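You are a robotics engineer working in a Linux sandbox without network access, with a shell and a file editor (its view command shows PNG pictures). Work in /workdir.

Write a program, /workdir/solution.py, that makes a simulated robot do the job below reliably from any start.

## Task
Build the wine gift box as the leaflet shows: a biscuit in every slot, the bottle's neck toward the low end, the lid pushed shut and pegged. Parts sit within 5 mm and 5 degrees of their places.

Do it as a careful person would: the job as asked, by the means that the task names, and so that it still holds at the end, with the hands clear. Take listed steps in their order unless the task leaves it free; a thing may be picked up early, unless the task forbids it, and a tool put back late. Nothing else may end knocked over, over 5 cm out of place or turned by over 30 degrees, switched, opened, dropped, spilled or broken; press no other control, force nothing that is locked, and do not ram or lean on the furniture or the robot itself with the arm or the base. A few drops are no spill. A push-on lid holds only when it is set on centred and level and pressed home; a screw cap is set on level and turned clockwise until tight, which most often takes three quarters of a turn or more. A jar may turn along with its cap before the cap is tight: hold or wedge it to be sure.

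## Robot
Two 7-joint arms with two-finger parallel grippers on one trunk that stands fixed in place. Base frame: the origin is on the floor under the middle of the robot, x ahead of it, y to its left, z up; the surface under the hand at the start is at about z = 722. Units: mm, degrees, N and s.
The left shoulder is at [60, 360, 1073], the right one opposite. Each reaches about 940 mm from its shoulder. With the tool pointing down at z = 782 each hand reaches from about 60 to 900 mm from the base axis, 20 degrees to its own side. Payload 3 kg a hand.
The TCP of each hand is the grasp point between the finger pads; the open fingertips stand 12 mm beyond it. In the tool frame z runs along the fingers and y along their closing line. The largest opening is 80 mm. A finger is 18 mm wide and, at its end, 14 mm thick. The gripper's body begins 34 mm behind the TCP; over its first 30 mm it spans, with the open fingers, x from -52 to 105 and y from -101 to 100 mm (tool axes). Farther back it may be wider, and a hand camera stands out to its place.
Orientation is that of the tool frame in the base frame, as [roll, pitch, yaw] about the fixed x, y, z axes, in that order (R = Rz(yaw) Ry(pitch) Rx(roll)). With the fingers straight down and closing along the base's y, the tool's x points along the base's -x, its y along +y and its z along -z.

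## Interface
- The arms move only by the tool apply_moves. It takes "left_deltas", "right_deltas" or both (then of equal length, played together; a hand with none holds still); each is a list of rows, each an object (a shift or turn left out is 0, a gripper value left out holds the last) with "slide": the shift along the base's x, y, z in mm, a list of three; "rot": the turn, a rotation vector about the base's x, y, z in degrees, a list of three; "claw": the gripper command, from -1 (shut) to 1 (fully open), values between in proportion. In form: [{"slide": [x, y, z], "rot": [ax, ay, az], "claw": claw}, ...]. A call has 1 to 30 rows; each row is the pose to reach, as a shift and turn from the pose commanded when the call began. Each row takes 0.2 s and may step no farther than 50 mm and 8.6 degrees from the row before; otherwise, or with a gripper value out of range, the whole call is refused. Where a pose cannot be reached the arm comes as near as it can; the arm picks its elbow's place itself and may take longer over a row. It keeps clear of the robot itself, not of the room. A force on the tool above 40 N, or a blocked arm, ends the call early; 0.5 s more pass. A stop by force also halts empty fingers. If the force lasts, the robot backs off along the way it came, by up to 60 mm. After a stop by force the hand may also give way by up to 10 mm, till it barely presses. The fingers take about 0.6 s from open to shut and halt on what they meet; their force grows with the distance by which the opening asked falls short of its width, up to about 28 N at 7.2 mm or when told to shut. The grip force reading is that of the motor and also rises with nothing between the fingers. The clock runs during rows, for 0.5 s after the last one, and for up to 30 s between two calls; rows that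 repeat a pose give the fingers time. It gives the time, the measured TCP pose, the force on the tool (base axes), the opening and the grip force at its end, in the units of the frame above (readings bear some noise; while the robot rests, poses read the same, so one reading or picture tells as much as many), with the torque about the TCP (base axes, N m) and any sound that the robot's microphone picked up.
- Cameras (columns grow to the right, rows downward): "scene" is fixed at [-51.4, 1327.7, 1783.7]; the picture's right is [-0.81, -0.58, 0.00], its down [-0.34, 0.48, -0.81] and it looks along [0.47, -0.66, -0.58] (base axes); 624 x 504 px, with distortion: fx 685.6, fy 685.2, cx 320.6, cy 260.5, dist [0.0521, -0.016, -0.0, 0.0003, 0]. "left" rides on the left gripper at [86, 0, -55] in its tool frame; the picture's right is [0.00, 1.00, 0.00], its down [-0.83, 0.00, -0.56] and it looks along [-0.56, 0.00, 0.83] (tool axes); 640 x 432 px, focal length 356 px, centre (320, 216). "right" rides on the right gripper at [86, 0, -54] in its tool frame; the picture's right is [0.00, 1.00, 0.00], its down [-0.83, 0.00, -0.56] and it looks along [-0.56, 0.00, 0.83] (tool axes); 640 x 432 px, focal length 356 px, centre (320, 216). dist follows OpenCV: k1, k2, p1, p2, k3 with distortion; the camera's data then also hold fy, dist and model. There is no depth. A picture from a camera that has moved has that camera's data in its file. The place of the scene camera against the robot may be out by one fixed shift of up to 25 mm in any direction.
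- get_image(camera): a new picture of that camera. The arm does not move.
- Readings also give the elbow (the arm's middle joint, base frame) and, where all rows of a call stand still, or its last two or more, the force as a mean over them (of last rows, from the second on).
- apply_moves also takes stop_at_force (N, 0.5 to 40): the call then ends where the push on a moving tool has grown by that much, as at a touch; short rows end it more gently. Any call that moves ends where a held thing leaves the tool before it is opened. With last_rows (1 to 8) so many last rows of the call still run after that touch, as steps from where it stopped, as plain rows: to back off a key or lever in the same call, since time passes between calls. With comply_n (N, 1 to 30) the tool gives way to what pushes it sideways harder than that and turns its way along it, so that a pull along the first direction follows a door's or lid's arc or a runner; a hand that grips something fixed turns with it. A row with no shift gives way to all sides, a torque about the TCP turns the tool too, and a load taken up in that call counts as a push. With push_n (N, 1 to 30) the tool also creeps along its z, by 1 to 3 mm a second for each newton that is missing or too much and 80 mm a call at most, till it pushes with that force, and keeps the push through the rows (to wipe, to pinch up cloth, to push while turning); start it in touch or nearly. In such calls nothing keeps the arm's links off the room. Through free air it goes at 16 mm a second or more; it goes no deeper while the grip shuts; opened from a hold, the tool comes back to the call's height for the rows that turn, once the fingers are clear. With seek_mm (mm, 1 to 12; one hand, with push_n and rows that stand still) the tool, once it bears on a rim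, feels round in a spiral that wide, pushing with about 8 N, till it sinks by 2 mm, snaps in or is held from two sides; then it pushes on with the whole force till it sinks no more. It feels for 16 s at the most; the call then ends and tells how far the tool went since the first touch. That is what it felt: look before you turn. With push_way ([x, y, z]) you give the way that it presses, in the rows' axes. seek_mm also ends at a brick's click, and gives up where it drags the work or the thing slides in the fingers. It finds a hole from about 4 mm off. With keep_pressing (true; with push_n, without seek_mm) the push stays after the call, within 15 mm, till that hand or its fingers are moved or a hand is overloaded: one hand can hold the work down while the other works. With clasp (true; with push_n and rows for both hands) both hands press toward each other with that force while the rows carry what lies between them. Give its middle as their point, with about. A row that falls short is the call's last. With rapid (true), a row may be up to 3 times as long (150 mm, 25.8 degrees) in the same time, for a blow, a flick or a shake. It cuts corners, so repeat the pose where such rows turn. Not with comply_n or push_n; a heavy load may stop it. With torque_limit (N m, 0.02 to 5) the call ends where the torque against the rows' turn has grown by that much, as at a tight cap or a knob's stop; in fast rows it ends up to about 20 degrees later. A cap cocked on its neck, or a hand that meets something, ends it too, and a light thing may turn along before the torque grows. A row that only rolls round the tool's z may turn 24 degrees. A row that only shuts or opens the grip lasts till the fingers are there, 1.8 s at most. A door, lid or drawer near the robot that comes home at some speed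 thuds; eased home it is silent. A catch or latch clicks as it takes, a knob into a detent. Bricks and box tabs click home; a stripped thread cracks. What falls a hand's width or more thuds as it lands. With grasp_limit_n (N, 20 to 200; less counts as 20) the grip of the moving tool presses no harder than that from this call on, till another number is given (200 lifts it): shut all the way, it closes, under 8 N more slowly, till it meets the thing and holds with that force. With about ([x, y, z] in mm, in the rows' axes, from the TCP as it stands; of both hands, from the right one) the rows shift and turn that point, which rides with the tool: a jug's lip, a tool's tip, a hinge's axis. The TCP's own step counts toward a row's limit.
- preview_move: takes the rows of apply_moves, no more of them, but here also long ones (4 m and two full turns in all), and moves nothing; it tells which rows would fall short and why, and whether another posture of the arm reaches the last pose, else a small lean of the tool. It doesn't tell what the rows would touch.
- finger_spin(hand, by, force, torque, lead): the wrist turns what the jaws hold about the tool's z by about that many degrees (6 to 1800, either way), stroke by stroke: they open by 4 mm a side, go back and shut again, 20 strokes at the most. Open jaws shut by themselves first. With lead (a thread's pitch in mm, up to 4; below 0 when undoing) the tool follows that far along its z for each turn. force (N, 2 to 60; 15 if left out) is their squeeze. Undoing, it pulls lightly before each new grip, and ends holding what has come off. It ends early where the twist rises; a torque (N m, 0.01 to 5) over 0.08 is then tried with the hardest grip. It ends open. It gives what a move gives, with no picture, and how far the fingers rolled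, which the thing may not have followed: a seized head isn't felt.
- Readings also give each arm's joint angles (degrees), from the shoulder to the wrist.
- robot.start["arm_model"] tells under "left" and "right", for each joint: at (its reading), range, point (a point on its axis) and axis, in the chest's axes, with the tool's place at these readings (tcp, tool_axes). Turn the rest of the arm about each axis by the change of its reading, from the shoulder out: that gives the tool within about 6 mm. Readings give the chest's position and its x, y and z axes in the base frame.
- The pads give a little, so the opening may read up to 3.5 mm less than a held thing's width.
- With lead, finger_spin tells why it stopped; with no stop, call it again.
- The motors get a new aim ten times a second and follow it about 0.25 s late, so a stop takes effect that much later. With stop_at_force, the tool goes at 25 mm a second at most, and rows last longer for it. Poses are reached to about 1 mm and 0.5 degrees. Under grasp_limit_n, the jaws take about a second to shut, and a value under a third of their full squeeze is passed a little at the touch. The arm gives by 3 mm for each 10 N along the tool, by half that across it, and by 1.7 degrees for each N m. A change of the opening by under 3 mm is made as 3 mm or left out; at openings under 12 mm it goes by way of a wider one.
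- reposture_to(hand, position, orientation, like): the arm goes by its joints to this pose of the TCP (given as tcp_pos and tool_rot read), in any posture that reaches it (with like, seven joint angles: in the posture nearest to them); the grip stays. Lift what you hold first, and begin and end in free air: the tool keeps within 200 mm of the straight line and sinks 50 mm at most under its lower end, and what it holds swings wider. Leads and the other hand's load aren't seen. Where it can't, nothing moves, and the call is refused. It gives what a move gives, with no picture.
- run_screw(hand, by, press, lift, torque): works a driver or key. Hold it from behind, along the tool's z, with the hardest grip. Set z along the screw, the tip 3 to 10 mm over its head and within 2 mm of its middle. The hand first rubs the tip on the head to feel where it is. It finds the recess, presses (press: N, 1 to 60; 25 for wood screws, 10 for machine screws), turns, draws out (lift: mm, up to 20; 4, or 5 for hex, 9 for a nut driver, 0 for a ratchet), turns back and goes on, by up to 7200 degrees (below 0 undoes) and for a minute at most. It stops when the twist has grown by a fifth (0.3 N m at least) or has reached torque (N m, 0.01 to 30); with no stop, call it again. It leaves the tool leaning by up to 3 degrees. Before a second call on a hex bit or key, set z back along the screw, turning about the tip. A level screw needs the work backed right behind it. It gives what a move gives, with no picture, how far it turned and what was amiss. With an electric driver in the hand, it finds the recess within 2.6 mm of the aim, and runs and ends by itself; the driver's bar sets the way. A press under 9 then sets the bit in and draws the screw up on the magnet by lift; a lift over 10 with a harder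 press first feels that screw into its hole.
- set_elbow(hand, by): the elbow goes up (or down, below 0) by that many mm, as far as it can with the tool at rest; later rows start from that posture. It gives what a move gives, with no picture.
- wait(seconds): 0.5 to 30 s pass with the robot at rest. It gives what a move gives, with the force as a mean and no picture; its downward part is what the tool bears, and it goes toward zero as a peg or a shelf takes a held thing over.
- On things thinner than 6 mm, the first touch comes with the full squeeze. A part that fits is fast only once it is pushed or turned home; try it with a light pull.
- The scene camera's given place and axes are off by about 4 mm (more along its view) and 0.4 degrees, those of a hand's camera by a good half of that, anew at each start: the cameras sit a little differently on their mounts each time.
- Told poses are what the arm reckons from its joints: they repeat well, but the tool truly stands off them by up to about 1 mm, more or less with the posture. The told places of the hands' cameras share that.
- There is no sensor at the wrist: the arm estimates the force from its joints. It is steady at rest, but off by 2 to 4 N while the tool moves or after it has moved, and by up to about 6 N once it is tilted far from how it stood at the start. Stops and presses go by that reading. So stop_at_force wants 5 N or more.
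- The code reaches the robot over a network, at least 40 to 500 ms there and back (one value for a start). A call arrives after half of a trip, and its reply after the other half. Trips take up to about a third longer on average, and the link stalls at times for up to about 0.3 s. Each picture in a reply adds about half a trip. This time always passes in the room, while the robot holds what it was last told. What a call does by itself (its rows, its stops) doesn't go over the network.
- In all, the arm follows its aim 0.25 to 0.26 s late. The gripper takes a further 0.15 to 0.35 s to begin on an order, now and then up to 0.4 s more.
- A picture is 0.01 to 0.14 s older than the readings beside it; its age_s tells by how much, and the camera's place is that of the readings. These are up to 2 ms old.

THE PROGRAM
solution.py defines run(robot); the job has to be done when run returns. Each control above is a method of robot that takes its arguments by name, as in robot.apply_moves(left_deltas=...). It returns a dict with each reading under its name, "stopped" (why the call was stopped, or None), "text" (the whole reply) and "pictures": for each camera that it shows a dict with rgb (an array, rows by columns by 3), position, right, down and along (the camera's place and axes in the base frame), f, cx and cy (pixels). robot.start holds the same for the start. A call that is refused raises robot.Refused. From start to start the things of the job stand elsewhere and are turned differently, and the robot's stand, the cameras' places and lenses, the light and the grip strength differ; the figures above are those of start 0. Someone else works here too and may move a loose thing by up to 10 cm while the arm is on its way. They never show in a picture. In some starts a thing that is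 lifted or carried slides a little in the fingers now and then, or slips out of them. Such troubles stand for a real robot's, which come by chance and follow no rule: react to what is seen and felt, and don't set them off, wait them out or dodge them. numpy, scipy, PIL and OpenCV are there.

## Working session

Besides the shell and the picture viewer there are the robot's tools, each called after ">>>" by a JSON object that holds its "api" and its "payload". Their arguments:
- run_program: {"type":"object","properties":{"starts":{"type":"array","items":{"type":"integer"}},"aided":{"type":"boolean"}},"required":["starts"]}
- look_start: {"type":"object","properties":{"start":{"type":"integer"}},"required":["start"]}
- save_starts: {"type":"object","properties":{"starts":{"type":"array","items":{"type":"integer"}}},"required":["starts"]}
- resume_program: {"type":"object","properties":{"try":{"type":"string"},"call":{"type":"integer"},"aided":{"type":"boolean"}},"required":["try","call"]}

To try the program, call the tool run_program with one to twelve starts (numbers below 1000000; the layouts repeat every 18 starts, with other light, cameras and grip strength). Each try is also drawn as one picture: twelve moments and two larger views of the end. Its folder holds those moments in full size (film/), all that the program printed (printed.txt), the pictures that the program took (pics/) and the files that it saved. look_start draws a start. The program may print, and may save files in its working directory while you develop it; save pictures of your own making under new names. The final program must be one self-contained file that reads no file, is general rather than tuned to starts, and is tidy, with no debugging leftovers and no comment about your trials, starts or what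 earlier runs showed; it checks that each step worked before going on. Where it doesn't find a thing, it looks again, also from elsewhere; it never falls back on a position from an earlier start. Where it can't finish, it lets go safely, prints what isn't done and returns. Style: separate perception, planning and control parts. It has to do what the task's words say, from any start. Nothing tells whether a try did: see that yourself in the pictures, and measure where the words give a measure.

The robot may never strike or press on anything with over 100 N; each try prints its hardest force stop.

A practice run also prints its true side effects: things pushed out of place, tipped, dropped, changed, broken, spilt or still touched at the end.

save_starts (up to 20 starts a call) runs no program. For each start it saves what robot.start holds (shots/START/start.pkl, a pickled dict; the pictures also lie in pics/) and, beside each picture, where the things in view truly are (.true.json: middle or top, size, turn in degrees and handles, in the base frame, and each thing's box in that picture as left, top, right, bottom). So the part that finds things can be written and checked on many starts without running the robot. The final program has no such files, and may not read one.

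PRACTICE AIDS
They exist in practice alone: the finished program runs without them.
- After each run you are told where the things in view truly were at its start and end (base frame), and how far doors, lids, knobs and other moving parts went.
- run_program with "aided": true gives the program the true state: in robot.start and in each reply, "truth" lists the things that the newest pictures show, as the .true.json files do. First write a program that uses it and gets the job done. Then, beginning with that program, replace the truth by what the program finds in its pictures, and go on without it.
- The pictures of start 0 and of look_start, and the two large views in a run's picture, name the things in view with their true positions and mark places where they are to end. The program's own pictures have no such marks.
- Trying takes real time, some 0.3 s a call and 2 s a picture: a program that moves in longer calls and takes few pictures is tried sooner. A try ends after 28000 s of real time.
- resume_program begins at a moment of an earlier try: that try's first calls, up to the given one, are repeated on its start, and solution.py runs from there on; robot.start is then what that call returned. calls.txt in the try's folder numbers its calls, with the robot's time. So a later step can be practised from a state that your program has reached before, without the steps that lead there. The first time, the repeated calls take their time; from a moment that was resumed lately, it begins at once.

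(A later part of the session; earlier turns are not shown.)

View /tmp/m.png

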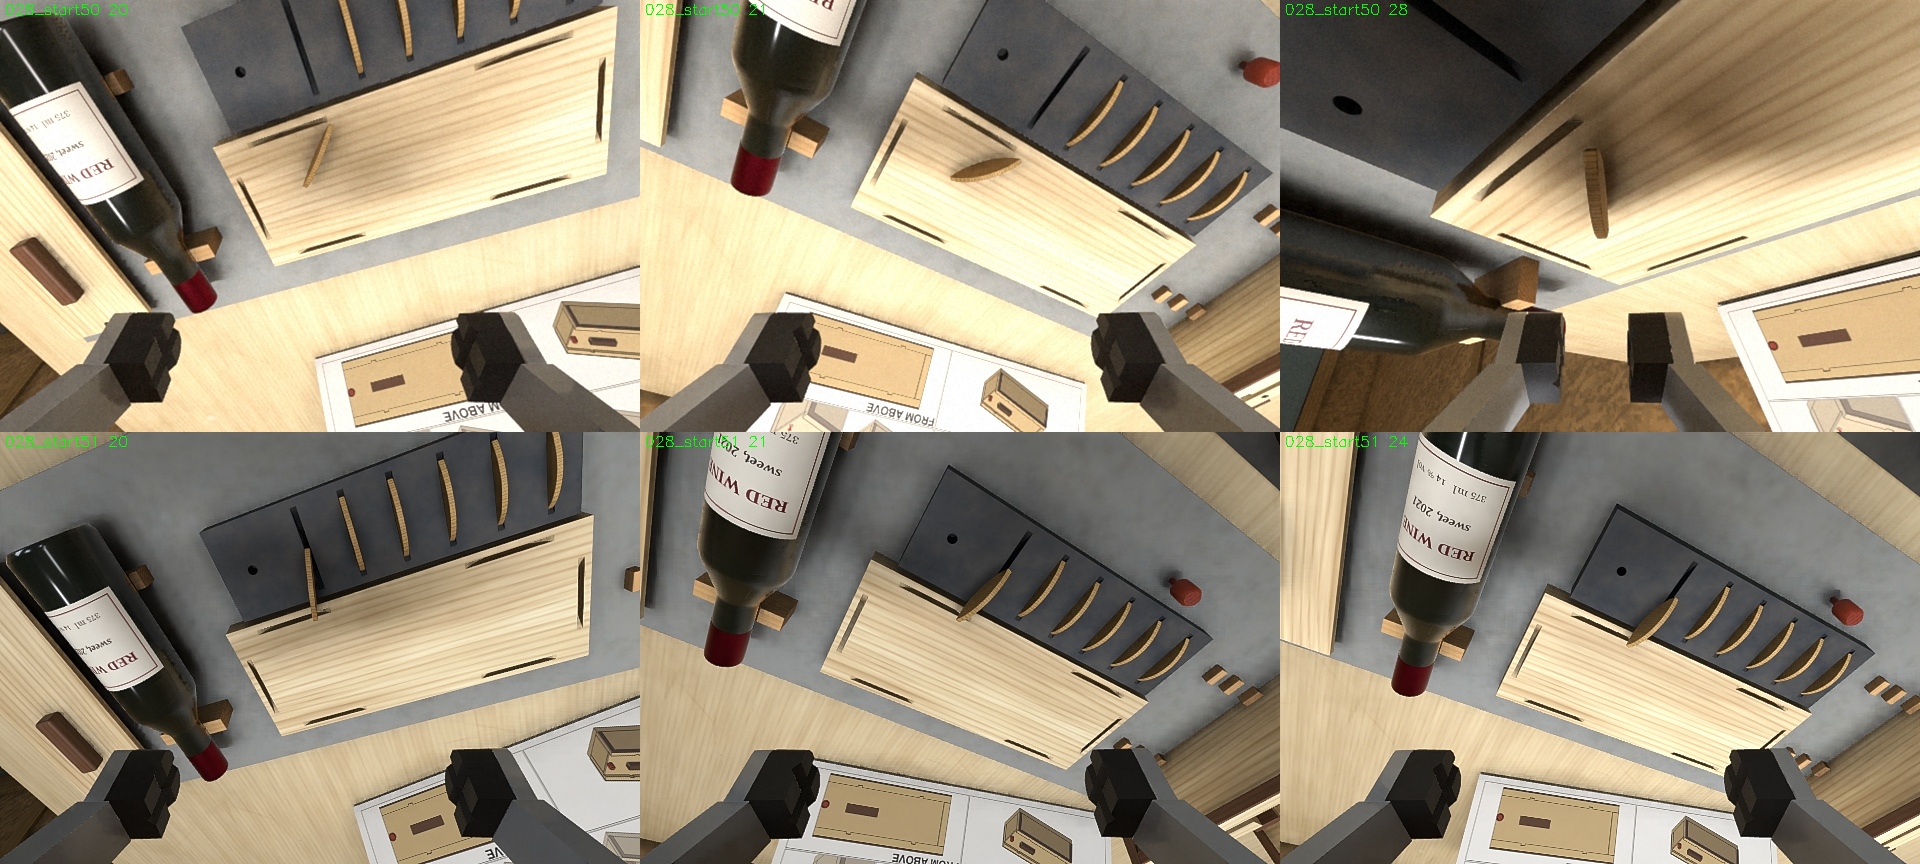

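```bash
cd /workdir; wc -l src/*; cat src/a_geometry.py src/b_shapes.py src/c_vision.py
```

```text
   82 src/a_geometry.py
  303 src/b_shapes.py
  333 src/c_vision.py
  299 src/d_plan.py
  137 src/e_hand.py
  227 src/f_eyes.py
  258 src/g_fitting.py
  180 src/h_job.py
 1819 total
"""Builds the wine gift box: bottom, biscuits, sides, ends, yokes, bottle, lid and peg."""
from contextlib import suppress
from copy import copy, deepcopy
from dataclasses import dataclass
from functools import partial
from itertools import compress, islice, product

import cv2
import numpy as np
from scipy.ndimage import gaussian_filter, gaussian_filter1d, maximum_filter, maximum_filter1d, uniform_filter1d
from scipy.optimize import least_squares
from scipy.spatial.transform import Rotation

# ======================================================================================
# Geometry: poses are 4 x 4 matrices, in mm and degrees
# ======================================================================================

X, Y, Z = np.eye(3)
inv = np.linalg.inv
norm = np.linalg.norm


def pose(x=0.0, y=0.0, z=0.0, roll=0.0, pitch=0.0, yaw=0.0):
    frame = np.eye(4)
    frame[:3, :3] = Rotation.from_euler("xyz", [roll, pitch, yaw], degrees=True).as_matrix()
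    frame[:3, 3] = x, y, z
    return frame


def nudge(step):
    """The pose for a shift and a rotation vector."""
    frame = np.eye(4)
    frame[:3, :3] = Rotation.from_rotvec(np.array(step[3:], float), degrees=True).as_matrix()
    frame[:3, 3] = step[:3]
    return frame


def offset(origin, frame):
    """Shift and rotation vector that lead from one pose to another, in the first one's axes."""
    step = inv(origin) @ frame
    return np.r_[step[:3, 3], Rotation.from_matrix(step[:3, :3]).as_rotvec(degrees=True)]


def difference(start, goal):
    """Shift and rotation vector that lead from one pose to another, in the base's axes."""
    turn = Rotation.from_matrix(goal[:3, :3] @ start[:3, :3].T)
    return np.r_[goal[:3, 3] - start[:3, 3], turn.as_rotvec(degrees=True)]


def moved(frame, step):
    """A pose after a shift, and a turn if one is given, in the base's axes."""
    frame = frame.copy()
    frame[:3, 3] += step[:3]
    if len(step) > 3:
        frame[:3, :3] = nudge(step)[:3, :3] @ frame[:3, :3]
    return frame


def at_height(frame, z):
    return moved(frame, Z * (z - frame[2, 3]))


def place(frame, points):
    return np.asarray(points, float) @ frame[:3, :3].T + frame[:3, 3]


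def unit(vectors):
    return vectors / (norm(vectors, axis=-1, keepdims=True) + 1e-12)


def heading(frame):
    return float(np.degrees(np.arctan2(frame[1, 0], frame[0, 0])))


def levelled(frame):
    return pose(*frame[:3, 3], yaw=heading(frame))


def wrapped(angle):
    return (angle + 180.0) % 360.0 - 180.0


# ======================================================================================
# Perception: what the kit's parts look like
# ======================================================================================

BRIGHT, DARK, EITHER = 1, -1, 0


class Shape:
    """A part's visible edges, cut into short pieces, and the blocks that it fills.

    An edge row holds start, end, the normal of its face, the way into that face,
    and whether the face looks brighter or darker than what lies beside it.
    """

    def __init__(self, piece=9.0):
        self.piece = piece
        self.edges = np.zeros((0, 13))
        self.blocks = []
        self.rods = []

    def block(self, x, y, z):
        self.blocks.append((np.eye(4), *np.array([sorted(x), sorted(y), sorted(z)], float).T))

    def rod(self, start, end, radius, tone=EITHER):
        self.rods.append((np.array(start, float), np.array(end, float), radius, tone))

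    def pieces(self, start, end, normal, inward, tone):
        count = max(1, round(norm(np.subtract(end, start)) / self.piece))
        cuts = np.linspace(start, end, count + 1)
        return np.c_[cuts[:-1], cuts[1:], np.tile(np.r_[normal, inward, tone], (count, 1))]

    def line(self, start, end, normal, inward, tone):
        self.edges = np.r_[self.edges, self.pieces(start, end, normal, inward, tone)]

    def face(self, corners, normal, tone=EITHER):
        """The rim of a flat face."""
        corners = np.array(corners, float)
        following = np.roll(corners, -1, axis=0)
        sense = np.sign(np.cross(corners, following).sum(0) @ normal)
        for start, end in zip(corners, following):
            self.line(start, end, normal, sense * unit(np.cross(normal, end - start)), tone)

    def top(self, x, y, z, tone):
        self.face([(x[0], y[0], z), (x[1], y[0], z), (x[1], y[1], z), (x[0], y[1], z)], Z, tone)

    def disc(self, x, y, z, radius, tone):
        angles = np.radians(np.arange(0, 360, 30))
        self.face([(x + radius * np.cos(a), y + radius * np.sin(a), z) for a in angles], Z, tone)

    def hoop(self, x, radius, inward, tone):
        """The upper part of a ring round the x axis."""
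        ring = np.array([(0, np.sin(a), np.cos(a)) for a in np.radians(np.arange(-60, 61, 15 if radius > 10 else 30))])
        for start, end in zip(ring, ring[1:]):
            self.line(x * X + radius * start, x * X + radius * end, unit(start + end), inward, tone)

    def broad_faces(self, half_profile, half_thickness):
        """Both faces of an upright plate whose profile is mirrored in x."""
        profile = [*half_profile, *((-x, z) for x, z in reversed(half_profile) if x)]
        for way in (-1, 1):
            self.face([(x, way * half_thickness, z) for x, z in profile], way * Y)

    def narrow_faces(self, x, y, z):
        """The upright edges of a plate's two narrow faces."""
        for way in (-1, 1):
            for edge, inward in ((y[0], Y), (y[1], -Y)):
                self.line((way * x, edge, z[0]), (way * x, edge, z[1]), way * X, inward, EITHER)

    def lengthwise(self):
        """The shape with only those edges that stay where they are when it slides along x."""
        shape = copy(self)
        shape.edges = self.edges[norm(self.edges[:, 4:6] - self.edges[:, 1:3], axis=1) < 0.01]
        return shape

    def edges_from(self, eye):
        """All edges, with the outlines that the round parts have from this point."""
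        edges = [self.edges]
        for start, end, radius, tone in self.rods:
            axis = unit(end - start)
            toward = eye - start - axis * ((eye - start) @ axis)
            cosine = min(radius / (norm(toward) + 1e-9), 1.0)
            for way in (-1, 1):
                out = cosine * unit(toward) + way * np.sqrt(1 - cosine ** 2) * np.cross(axis, unit(toward))
                edges.append(self.pieces(start + radius * out, end + radius * out, unit(toward), -out, tone))
        return np.concatenate(edges)

    def hull(self, spacing=8.0):
        """Points all over the blocks' surfaces."""
        points = []
        for _, low, high in self.blocks:
            axes = [np.linspace(a, b, int(np.ceil((b - a) / spacing)) + 1) for a, b in zip(low, high)]
            grid = np.stack(np.meshgrid(*axes), -1).reshape(-1, 3)
            points.append(grid[((grid == low) | (grid == high)).any(1)])
        return np.concatenate(points)

    @property
    def foot(self):
        """How high its frame is over what it stands on."""
        return -min(low[2] for _, low, _ in self.blocks)


class Group:
    """Several posed shapes taken as one, in the frame of a given origin."""

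    def __init__(self, bodies, origin):
        self.members = [(shape, inv(origin) @ frame) for shape, frame in bodies]
        self.blocks = [(frame @ own, low, high) for shape, frame in self.members for own, low, high in shape.blocks]

    def edges_from(self, eye):
        rows = []
        for shape, frame in self.members:
            edges, turn = shape.edges_from(place(inv(frame), eye)), frame[:3, :3].T
            rows.append(np.c_[place(frame, edges[:, :3]), place(frame, edges[:, 3:6]),
                              edges[:, 6:9] @ turn, edges[:, 9:12] @ turn, edges[:, 12]])
        return np.concatenate(rows)


def span(half, middle=0.0):
    return middle - half, middle + half


# The box's frame lies in the middle of the bottom's top face, with x toward the low end.
BOARD_THICKNESS, BOTTOM_THICKNESS, RACK_HEIGHT = 12.0, 18.0, 16.0
HALF_LENGTH, HALF_WIDTH, LID_HALF_LENGTH = 143.0, 61.0, 135.0
SIDE_Y, SIDE_SLOT_X, END_X, YOKE_X = 53.5, 85.0, 135.5, 72.0
RIM_Z, EAR_Z, GROOVE_Z, BISCUIT_Z, SLOT_DEPTH = 90.0, 14.7, (74.8, 82.0), 10.5, 12.5
PIN_LENGTH, PEG_HEAD, PEG_LENGTH, PEG_HOLE = 15.0, 24.0, 33.0, (-50.0, -100.0)


def board_shape():
    shape = Shape(piece=16.0)
    shape.top(span(160), span(400), 0, DARK)
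    shape.block(span(160), span(400), (-BOARD_THICKNESS, 0))
    shape.top(span(38, -50), span(130, 5), RACK_HEIGHT, DARK)
    shape.disc(*PEG_HOLE, RACK_HEIGHT, 3.5, DARK)
    shape.block(span(38, -50), span(130, 5), (0, RACK_HEIGHT))
    return shape


def bottom_shape():
    shape = Shape()
    shape.top(span(143), span(61), 0, BRIGHT)
    shape.block(span(143), span(61), (-BOTTOM_THICKNESS, 0))
    shape.narrow_faces(143, span(61), (-BOTTOM_THICKNESS, 0))
    for way in (-1, 1):
        shape.line((way * 143, -61, -BOTTOM_THICKNESS), (way * 143, 61, -BOTTOM_THICKNESS), way * X, Z, EITHER)
        shape.top(span(2.25, way * END_X), span(31.5), 0, DARK)
        for y in (-SIDE_Y, SIDE_Y):
            shape.top(span(31.5, way * SIDE_SLOT_X), span(2.25, y), 0, DARK)
    return shape


def biscuit_rim(along):
    return np.sqrt(39.84 ** 2 - along ** 2) - 28.34


def biscuit_shape():
    shape = Shape()
    xs = np.linspace(-24, 24, 9)
    rim = np.c_[xs, np.zeros(9), biscuit_rim(xs)]
    for start, end in zip(rim, rim[1:]):
        normal = unit(np.cross(end - start, Y))
        for way in (-1, 1):
            shape.line(start + 2 * way * Y, end + 2 * way * Y, normal, -way * Y, EITHER)
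            shape.line(2 * way * Y - start, 2 * way * Y - end, way * Y, normal, EITHER)
    for length, height in ((24, 3.4), (14, 8.9), (4, 11.3)):
        shape.block(span(length), span(2), span(height))
    return shape


def fallen_biscuit_shape():
    """It lies flat, with its length along y."""
    shape = Shape()
    rim = [(way * biscuit_rim(y), way * y, 2) for way in (-1, 1) for y in np.arange(-28, 28, 5.6)]
    shape.face(rim, Z)
    shape.block(span(8), span(18), span(2))
    return shape


def side_shape():
    """The trim is on the -y face."""
    shape = Shape()
    grooves = [(x + dx, y, RIM_Z) for x in (YOKE_X, -YOKE_X) for dx, y in ((5, 7.5), (5, 3.5), (-5, 3.5), (-5, 7.5))]
    shape.face([(-143, -7.5, RIM_Z), (143, -7.5, RIM_Z), (143, 7.5, RIM_Z), *grooves, (-143, 7.5, RIM_Z)], Z, BRIGHT)
    for way in (-1, 1):
        shape.line((way * 143, 7.5, 0), (way * 143, 7.5, GROOVE_Z[0]), Y, -way * X, EITHER)
        shape.line((way * 143, -7.5, 0), (way * 143, -7.5, RIM_Z), way * X, Y, BRIGHT)
        shape.line((way * 143, 7.5, 0), (way * 143, 7.5, GROOVE_Z[0]), unit(way * X - Y), -Y, EITHER)
        shape.line((way * 143, -10, 0), (way * 143, -10, RIM_Z), unit(-way * X - Y / 4), -way * X, DARK)
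        for y, facing in ((-10, way), (-7.5, -way)):
            shape.line((way * 131, y, 0), (way * 131, y, 78), unit(facing * X - Y / 4), way * X, DARK)
        for edge in (-1, 1):
            x = way * YOKE_X + 4.9 * edge
            shape.line((x, 7.5, 18), (x, 7.5, 72), Y, edge * X, EITHER)
    shape.line((-131, -10, 78), (131, -10, 78), -Y, Z, DARK)
    shape.line((-125, -7.5, 0), (125, -7.5, 0), -Y, Z, EITHER)
    shape.line((-143, 7.5, 0), (143, 7.5, 0), Y, Z, EITHER)
    shape.line((-143, 7.5, GROOVE_Z[1]), (143, 7.5, GROOVE_Z[1]), Y, Z, BRIGHT)
    shape.block(span(143), (-7.5, 3.5), (0, RIM_Z))
    shape.block(span(143), (-10, -7.5), (78, RIM_Z))
    for x in ((-143, -77), (-67, 67), (77, 143)):
        shape.block(x, (3.5, 7.5), (0, RIM_Z))
    return shape


def end_shape(height, holed):
    shape = Shape(piece=7.0)
    shape.top(span(45.5), span(7.5), height, BRIGHT)
    shape.broad_faces([(45.5, 0), (45.5, height)], 7.5)
    shape.narrow_faces(45.5, span(7.5), (0, height))
    shape.block(span(45.5), span(7.5), (0, height))
    if holed:
        shape.disc(0, 0, height, 3.75, DARK)
    return shape


def yoke_shape(height, horn, radius, floor):
    shape = Shape(piece=6.0)
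    cradle = [(radius * np.sin(a), floor + radius * (1 - np.cos(a))) for a in np.radians([75, 60, 45, 30, 15, 0])]
    shape.broad_faces([(0, 0), (45.2, 0), (45.2, EAR_Z), (49.2, EAR_Z), (49.2, height), (horn, height), *cradle], 4.5)
    shape.narrow_faces(49.2, span(4.4), (EAR_Z + 2, height))
    for way in (-1, 1):
        shape.top((way * horn, way * 49.2), span(4.4), height, EITHER)
        shape.block((way * horn, way * 49.2), span(4.4), (EAR_Z, height))
    shape.block(span(45.2), span(4.4), (0, floor))
    return shape


def bottle_shape():
    """The neck points along x."""
    shape = Shape(piece=12.0)
    shape.rod((-115, 0, 0), (22, 0, 0), 28.5)
    shape.rod((64, 0, 0), (118, 0, 0), 13.2)
    shape.hoop(-82, 28.5, X, BRIGHT)
    shape.hoop(-11, 28.5, -X, BRIGHT)
    shape.hoop(82, 13.2, X, EITHER)
    for width, height in ((20, 20), (27, 8), (8, 27)):
        shape.block((-120, 30), span(width), span(height))
    shape.block((30, 120), span(9), span(9))
    return shape


def lid_shape():
    shape = Shape(piece=10.0)
    shape.line((135, -49.5, 6), (135, 49.5, 6), Z, -X, EITHER)
    shape.line((-135, -49.5, 6), (-135, 49.5, 6), Z, X, BRIGHT)
    for way in (-1, 1):
        shape.line((-135, way * 49.5, 6), (135, way * 49.5, 6), Z, -way * Y, BRIGHT)
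    shape.disc(127.5, 0, 6, 4, DARK)
    shape.top(span(34, 45), span(8), 22, DARK)
    shape.block(span(135), span(49.5), (0, 6))
    shape.block(span(35, 45), span(9), (6, 22))
    return shape


def peg_shape():
    shape = Shape(piece=4.0)
    shape.rod((0, 0, PIN_LENGTH + 1), (0, 0, PEG_LENGTH - 3), 7.9)
    shape.rod((0, 0, 2), (0, 0, PIN_LENGTH - 1), 2.75)
    shape.disc(0, 0, PEG_LENGTH, 6.2, EITHER)
    shape.block(span(5.5), span(5.5), (PIN_LENGTH, PEG_LENGTH))
    shape.block(span(1.9), span(1.9), (0, PIN_LENGTH))
    return shape


def fallen_peg_shape():
    """It lies on its head, with the pin along x."""
    shape = Shape(piece=4.0)
    shape.rod((-6, 0, 0), (8, 0, 0), 7.9)
    shape.rod((11, 0, 0), (23, 0, 0), 2.75)
    shape.hoop(-9, 6.2, X, EITHER)
    shape.hoop(9, 7.9, -X, EITHER)
    shape.block(span(7), span(4), span(7.9))
    return shape


def hand_shape(gap, margin=0.0):
    """Fingers, body, camera and wrist in the tool's frame."""
    shape = Shape()
    for way in (-1, 1):
        for z, thickness in (((-9, 12 + margin), 14.5), ((-17, -9), 21), ((-34, -17), 26.5)):
            shape.block(span(9 + margin), (way * (gap / 2 - margin / 2), way * (gap / 2 + thickness + margin)), z)
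    shape.block(span(23), span(101), (-70, -32))
    shape.block(span(32), span(101), (-115, -70))
    shape.block((-53, -23), span(18), (-85, -32))
    shape.block((55, 106), span(19), (-100, -32))
    shape.block(span(60), span(60), (-270, -115))
< truncated lines 379-449 >
...zeros(len(points), bool)
        for shape, frame in [*bodies, *self.hands]:
            for own, low, high in shape.blocks:
                back = inv(frame @ own)
                eye = place(back, self.camera[:3, 3])
                sight = place(back, points) - eye + 1e-9
                near, far = (low + 0.3 - eye) / sight, (high - 0.3 - eye) / sight
                enters, leaves = np.minimum(near, far).max(1), np.maximum(near, far).min(1)
                covered |= (enters < leaves) & (enters < 1) & (enters > 0)
        return covered


class Probe:
    """How sharply a picture changes across each visible edge piece of a posed shape."""

    def __init__(self, view, shape, frame, others, spread):
        eye = place(inv(frame), view.camera[:3, 3])
        edges = shape.edges_from(eye)
        ends = place(frame, edges[:, :6].reshape(-1, 3))
        seen = view.shows(ends) & ~view.hidden(ends, [*others, (shape, frame)])
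        facing = (unit(eye - edges[:, :3]) * edges[:, 6:9]).sum(1) > 0.2
        long_enough = norm(np.diff(view.project(ends).reshape(-1, 2, 2), axis=1)[:, 0], axis=1) > 2
        edges = edges[seen.reshape(-1, 2).all(1) & facing & long_enough]
        self.view, self.count = view, len(edges)
        if not self.count:
            return
        self.points = (edges[:, :3] + edges[:, 3:6]) / 2
        self.pixels = view.project(place(frame, self.points))
        dots = view.project(place(frame, np.linspace(edges[:, :3], edges[:, 3:6], 11, axis=1)[:, 1:-1]))
        normals = unit(dots[:, -1] - dots[:, 0]) @ np.array([[0, 1], [-1, 0]])
        inward = view.project(place(frame, self.points + 0.2 * edges[:, 9:12])) - self.pixels
        self.normals = normals * np.sign((normals * inward).sum(1))[:, None]
        self.rates = np.stack([self.shift(frame @ nudge(0.01 * step)) / 0.01 for step in np.eye(6)], 1)
        self.reach = int(min(np.max(np.abs(self.rates) @ spread) + 5, 70))
        self.steps = np.arange(-self.reach, self.reach + 0.1, PROFILE_STEP)
        across = self.steps[None, None, :, None] * self.normals[:, None, None]
        colours = view.colours(dots[:, :, None] + across).mean(1)
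        slope = gaussian_filter1d(colours, 1.4, axis=1, order=1, mode="nearest") / PROFILE_STEP
        tone, grey = edges[:, 12:], slope.mean(2)
        change = np.hypot(grey, 1.5 * norm(slope - grey[..., None], axis=2))
        self.slope = np.where(tone == EITHER, change, np.maximum(tone * grey, 0))
        contrast = self.slope / (uniform_filter1d(colours.mean(2), 13, axis=1) + 25)
        self.strength = contrast ** 2 / (contrast ** 2 + 0.035 ** 2)

    def shift(self, frame):
        """How far each piece moves across itself in the picture when the shape takes this pose."""
        return ((self.view.project(place(frame, self.points)) - self.pixels) * self.normals).sum(1)

    def peaks(self):
        inner = self.slope[:, 1:-1]
        tops = (inner >= self.slope[:, :-2]) & (inner > self.slope[:, 2:])
        return np.pad(tops, ((0, 0), (1, 1))) * self.strength

    def scores(self, steps, cell):
        """The edge strength that the shape gathers after each of these small steps."""
        peaks = self.peaks()
        widths = np.round(norm(self.rates * cell, axis=1) / 2 / PROFILE_STEP).astype(int)
        total = np.zeros(len(steps), np.float32)
        for row, rate, width in zip(peaks, self.rates, widths):
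            row = gaussian_filter1d(maximum_filter1d(row, 2 * width + 3), 1.0)
            total += np.interp(steps @ rate, self.steps, row, left=0, right=0)
        return total

    def nearest(self, window):
        """For each piece the place of the best edge within the window, and that edge's strength."""
        worth = self.peaks() * np.exp(-0.5 * (self.steps / (0.7 * window)) ** 2) * (np.abs(self.steps) <= window)
        rows, best = np.arange(self.count), np.clip(worth.argmax(1), 1, len(self.steps) - 2)
        before, top, after = (self.slope[rows, best + k] for k in (-1, 0, 1))
        fraction = np.clip(0.5 * (before - after) / np.minimum(before - 2 * top + after, -1e-6), -1, 1)
        return self.steps[best] + fraction * PROFILE_STEP, self.strength[rows, best] * (worth.max(1) > 0)


@dataclass
class Fit:
    frame: np.ndarray
    visible: int = 0
    matched: float = 0.0
    doubt: np.ndarray = None
    marks: tuple = ()

    @property
    def support(self):
        """The share of the visible edge pieces that the picture bears out."""
        return self.matched / max(self.visible, 1)

    def good(self, support=0.5, pieces=8):
        return bool(self.support >= support and self.matched >= pieces)


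def merit(fit):
    return fit.matched * fit.support


def probes_of(views, shape, frame, others, spread):
    probes = [Probe(view, shape, frame, others, spread) for view in views]
    return [probe for probe in probes if probe.count]


def best_step(probes, spread, cells=40000):
    """Searches the poses within the spread, first coarsely and then finely, for the best edge score."""
    rates = np.percentile(np.abs(np.concatenate([probe.rates for probe in probes])), 90, axis=0)
    best, extent = np.zeros(6), np.array(spread, float)
    for _ in range(2):
        grain = 0.7
        while np.prod(2 * np.round(extent * rates / grain) + 1) > cells:
            grain *= 1.15
        halves = np.round(extent * rates / grain).astype(int)
        cell = np.where(halves > 0, extent / np.maximum(halves, 1), 0)
        axes = [middle + size * np.arange(-half, half + 1) for middle, size, half in zip(best, cell, halves)]
        steps = np.stack(np.meshgrid(*axes, indexing="ij"), -1).reshape(-1, 6)
        score = sum(probe.scores(steps, cell) for probe in probes)
        score = score - 0.02 * score.max() * ((steps / (spread + 1e-6)) ** 2).sum(1)
        best = steps[score.argmax()]
        if grain < 1:
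            break
        extent = np.minimum(extent, 2 * grain / (rates + 1e-6))
    return best


def fit_shape(views, shape, guess, spread, others=(), pivot=np.eye(4)):
    """Finds a shape's pose near a guess; spread bounds the shift and turn about the pivot, in its axes."""
    spread = np.array(spread, float)
    shape = Group([(shape, np.eye(4))], pivot)
    guess = guess @ pivot
    probes = probes_of(views, shape, guess, others, spread)
    if not probes:
        return Fit(guess @ inv(pivot), doubt=spread)
    frame = guess @ nudge(best_step(probes, spread))
    prior = np.diag(1 / (0.5 * spread + 1e-4) ** 2)
    for window in (3.0, 2.0, 1.5, 1.5):
        probes = probes_of(views, shape, frame, others, np.zeros(6))
        if not probes:
            return Fit(guess @ inv(pivot), doubt=spread)
        found = [probe.nearest(window) for probe in probes]
        misses, strengths = (np.concatenate(part) for part in zip(*found))
        rates = np.concatenate([probe.rates for probe in probes])
        step = np.zeros(6)
        for _ in range(6):
            left = misses - rates @ step
            weights = strengths / (1 + (left / (0.3 * window)) ** 2) ** 2 / 0.6 ** 2
            information = rates.T @ (weights[:, None] * rates) + prior
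            step = np.linalg.solve(information, rates.T @ (weights * misses) - prior @ offset(guess, frame))
        frame = frame @ nudge(step)
    marks = [(probe.view, place(pivot, probe.points), probe.pixels + miss[:, None] * probe.normals,
              probe.normals, strength) for probe, (miss, strength) in zip(probes, found)]
    matched = (np.minimum(2 * strengths, 1) * (np.abs(left) < 1.0)).sum()
    return Fit(frame @ inv(pivot), len(misses), matched, np.sqrt(np.diag(inv(information))), marks)


def calibrate(mount, fits):
    """The camera's mount, and the pose of a level thing, that best explain its edges as seen from many sides."""
    frame = levelled(fits[0].frame)

    def unpack(values):
        return mount @ nudge(values[:6]), frame @ pose(*values[6:9], yaw=values[9])

    def misses(values):
        trial, thing = unpack(values)
        errors = [values[:3] / 10, values[3:6] / 2]
        for view, points, pixels, normals, strengths in (mark for fit in fits for mark in fit.marks):
            view.mount = trial
            errors.append(((view.project(place(thing, points)) - pixels) * normals).sum(1) * strengths)
        return np.concatenate(errors)

    return unpack(least_squares(misses, np.zeros(10), loss="soft_l1", f_scale=0.5).x)


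def centred_on_fingers(view, gap):
    """The camera's mount, shifted sideways so that the fingers are where the picture shows them."""
    view = copy(view)
    view.hands = []
    fits = [fit_shape([view], pad_shape(way * (gap / 2 + 9.8)), view.tool, (0, 4, 0, 0, 0, 0)) for way in (-1, 1)]
    shift = np.mean([offset(view.tool, fit.frame)[1] for fit in fits])
    log("   fingers", np.array([(offset(view.tool, fit.frame)[1], fit.matched) for fit in fits]).ravel())  #D
    return pose(y=-shift) @ view.mount if all(fit.good(0.7, 3) for fit in fits) else view.mount


# ======================================================================================
# Perception: searching far and wide
# ======================================================================================

DIRECTIONS = 16


def edge_maps(view, xs, ys, z):
    """For each direction, how clearly a picture brightens that way on a level plane."""
    fine = [np.linspace(axis[0], axis[-1], 2 * len(axis) - 1) for axis in (xs, ys)]
    points = np.stack([*np.meshgrid(*fine, indexing="ij"), np.full((len(fine[0]), len(fine[1])), z)], -1)
    shade = gaussian_filter(np.log(view.colours(view.project(points)).mean(-1) + 25), 0.8)
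    along_x, along_y = np.gradient(shade)
    square = along_x ** 2 + along_y ** 2
    strength = view.shows(points, 8) * square / (square + 0.04 ** 2)
    angle = np.degrees(np.arctan2(along_y, along_x))
    layers = (strength * (np.abs(wrapped(angle - 360 * k / DIRECTIONS)) < 20) for k in range(DIRECTIONS))
    return np.array([cv2.dilate(layer.astype(np.float32), np.ones((3, 3)))[::2, ::2] for layer in layers])


def edge_ways(edges, sight):
    """The direction that leads across each edge into its face, as seen along the sight on a level plane."""
    along, inward = (vectors[:, :2] - np.outer(vectors[:, 2], sight[:2] / sight[2])
                     for vectors in (edges[:, 3:6] - edges[:, :3], edges[:, 9:12]))
    across = along @ np.array([[0, 1], [-1, 0]])
    across *= np.where((across * inward).sum(1) < 0, -1, 1)[:, None]
    return np.round(np.arctan2(across[:, 1], across[:, 0]) * DIRECTIONS / (2 * np.pi)).astype(int)


def candidates(views, shape, middle, radius, cell, count, tops_only=False):
    """The level poses round a point and as high as it, at any heading, where the shape's flatter edges fit best."""
    edges = shape.edges_from(1000 * Z)
    edges = edges[edges[:, 8] > 0.75 if tops_only else np.abs(unit(edges[:, 3:6] - edges[:, :3])[:, 2]) < 0.65]
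    edges = edges[::len(edges) // 110 + 1]
    levels = 2 * np.round((edges[:, 2] + edges[:, 5]) / 4)
    extent = norm(edges[:, :2] + edges[:, 3:5], axis=1).max() / 2
    inner, border = int(radius / cell), int(extent / cell) + 2
    xs, ys = (centre + cell * np.arange(-inner - border, inner + border + 1) for centre in middle[:2])
    maps = [{level: edge_maps(view, xs, ys, middle[2] + level) for level in set(levels)} for view in views]
    size, found = 2 * inner + 1, []
    for yaw in np.arange(0, 360, min(6.0, np.degrees(1.3 * cell / extent))):
        turned = place(pose(yaw=yaw), edges[:, :12].reshape(-1, 3)).reshape(-1, 12)
        cells = border + np.round((turned[:, :2] + turned[:, 3:5]) / 2 / cell).astype(int)
        score = np.zeros((size, size), np.float32)
        for view, layers in zip(views, maps):
            sight = unit(middle - view.camera[:3, 3])
            pieces = zip(cells, edge_ways(turned, sight), levels, edges[:, 12])
            for (i, j), way, level, tone in compress(pieces, turned[:, 6:9] @ sight < -0.2):
                bright, dark = (layers[level][(way + turn) % DIRECTIONS, i:i + size, j:j + size]
                                for turn in (0, DIRECTIONS // 2))
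                score += bright if tone == BRIGHT else dark if tone == DARK else np.maximum(bright, dark)
        tops = np.argwhere((score == maximum_filter(score, 9)) & (score > 0.6 * score.max()))
        found += sorted((score[i, j], xs[border + i], ys[border + j], yaw) for i, j in tops)[-20:]
    chosen = []
    for _, x, y, yaw in sorted(found, reverse=True):
        if len(chosen) < count and all(np.hypot(x - u, y - v) > 3 * cell or abs(wrapped(yaw - w)) > 15
                                       for u, v, w in chosen):
            chosen.append((x, y, yaw))
    return [pose(x, y, middle[2], yaw=yaw) for x, y, yaw in chosen]


def best_fit(views, shape, guesses, spread, others=(), pivot=np.eye(4)):
    fits = [fit_shape(views, shape, guess, spread, others, pivot) for guess in guesses]
    return max(fits, key=merit, default=Fit(np.eye(4)))


def track(views, shape, guess, spread, wider, wide_spread, others=(), pivot=np.eye(4)):
    """Fits a shape close to the guess, unless a search round the wider guesses explains the pictures clearly better."""
    close = fit_shape(views, shape, guess, spread, others, pivot)
    if close.good(0.8):
        return close
    wide = best_fit(views, shape, wider, wide_spread, others, pivot)
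    return wide if merit(wide) > 1.25 * merit(close) + 2 and wide.support > close.support + 0.1 else close


def red_spots(view, z):
    """The points at this height behind the picture's orange-red spots of about the peg's size."""
    red, green, blue = np.moveaxis(cv2.GaussianBlur(view.rgb, (0, 0), 1.0) + 4, -1, 0)
    mask = (red > 1.45 * green) & (red > green + 25) & (red - green > 0.74 * (red - blue))
    count, labels, stats, middles = cv2.connectedComponentsWithStats(mask.astype(np.uint8))
    eye, spots = view.camera[:3, 3], []
    for label in range(1, count):
        (width, height, area), ray = stats[label, 2:], view.ray(middles[label])
        distance = (z - eye[2]) / min(ray[2], -1e-3)
        scale = distance * (ray @ view.camera[:3, 2]) ** 1.5 / view.focal[0]
        if 80 < area * scale ** 2 < 800 and max(width, height) * scale < 60 and distance < 600:
            if np.median((red / green)[labels == label]) < 3.3:
                spots.append(eye + distance * ray)
    return spots


def peg_fits(views, middle, surfaces, others):
    """The best fits of a standing and of a lying peg to the red spots round a point."""
    def heads(height):
        return [spot for z in surfaces for view in views for spot in red_spots(view, z + height)
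                if norm(spot - middle) < 45]

    standing = [pose(*(spot - PEG_HEAD * Z)) for spot in heads(PEG_HEAD)]
    lying = [pose(*spot, yaw=yaw) for spot in heads(FALLEN_PEG.foot) for yaw in range(0, 360, 30)]
    return (best_fit(views, PEG, standing, (5, 5, 4, 0, 0, 0), others),
            best_fit(views, FALLEN_PEG, lying, (5, 5, 2, 0, 0, 18), others))
```

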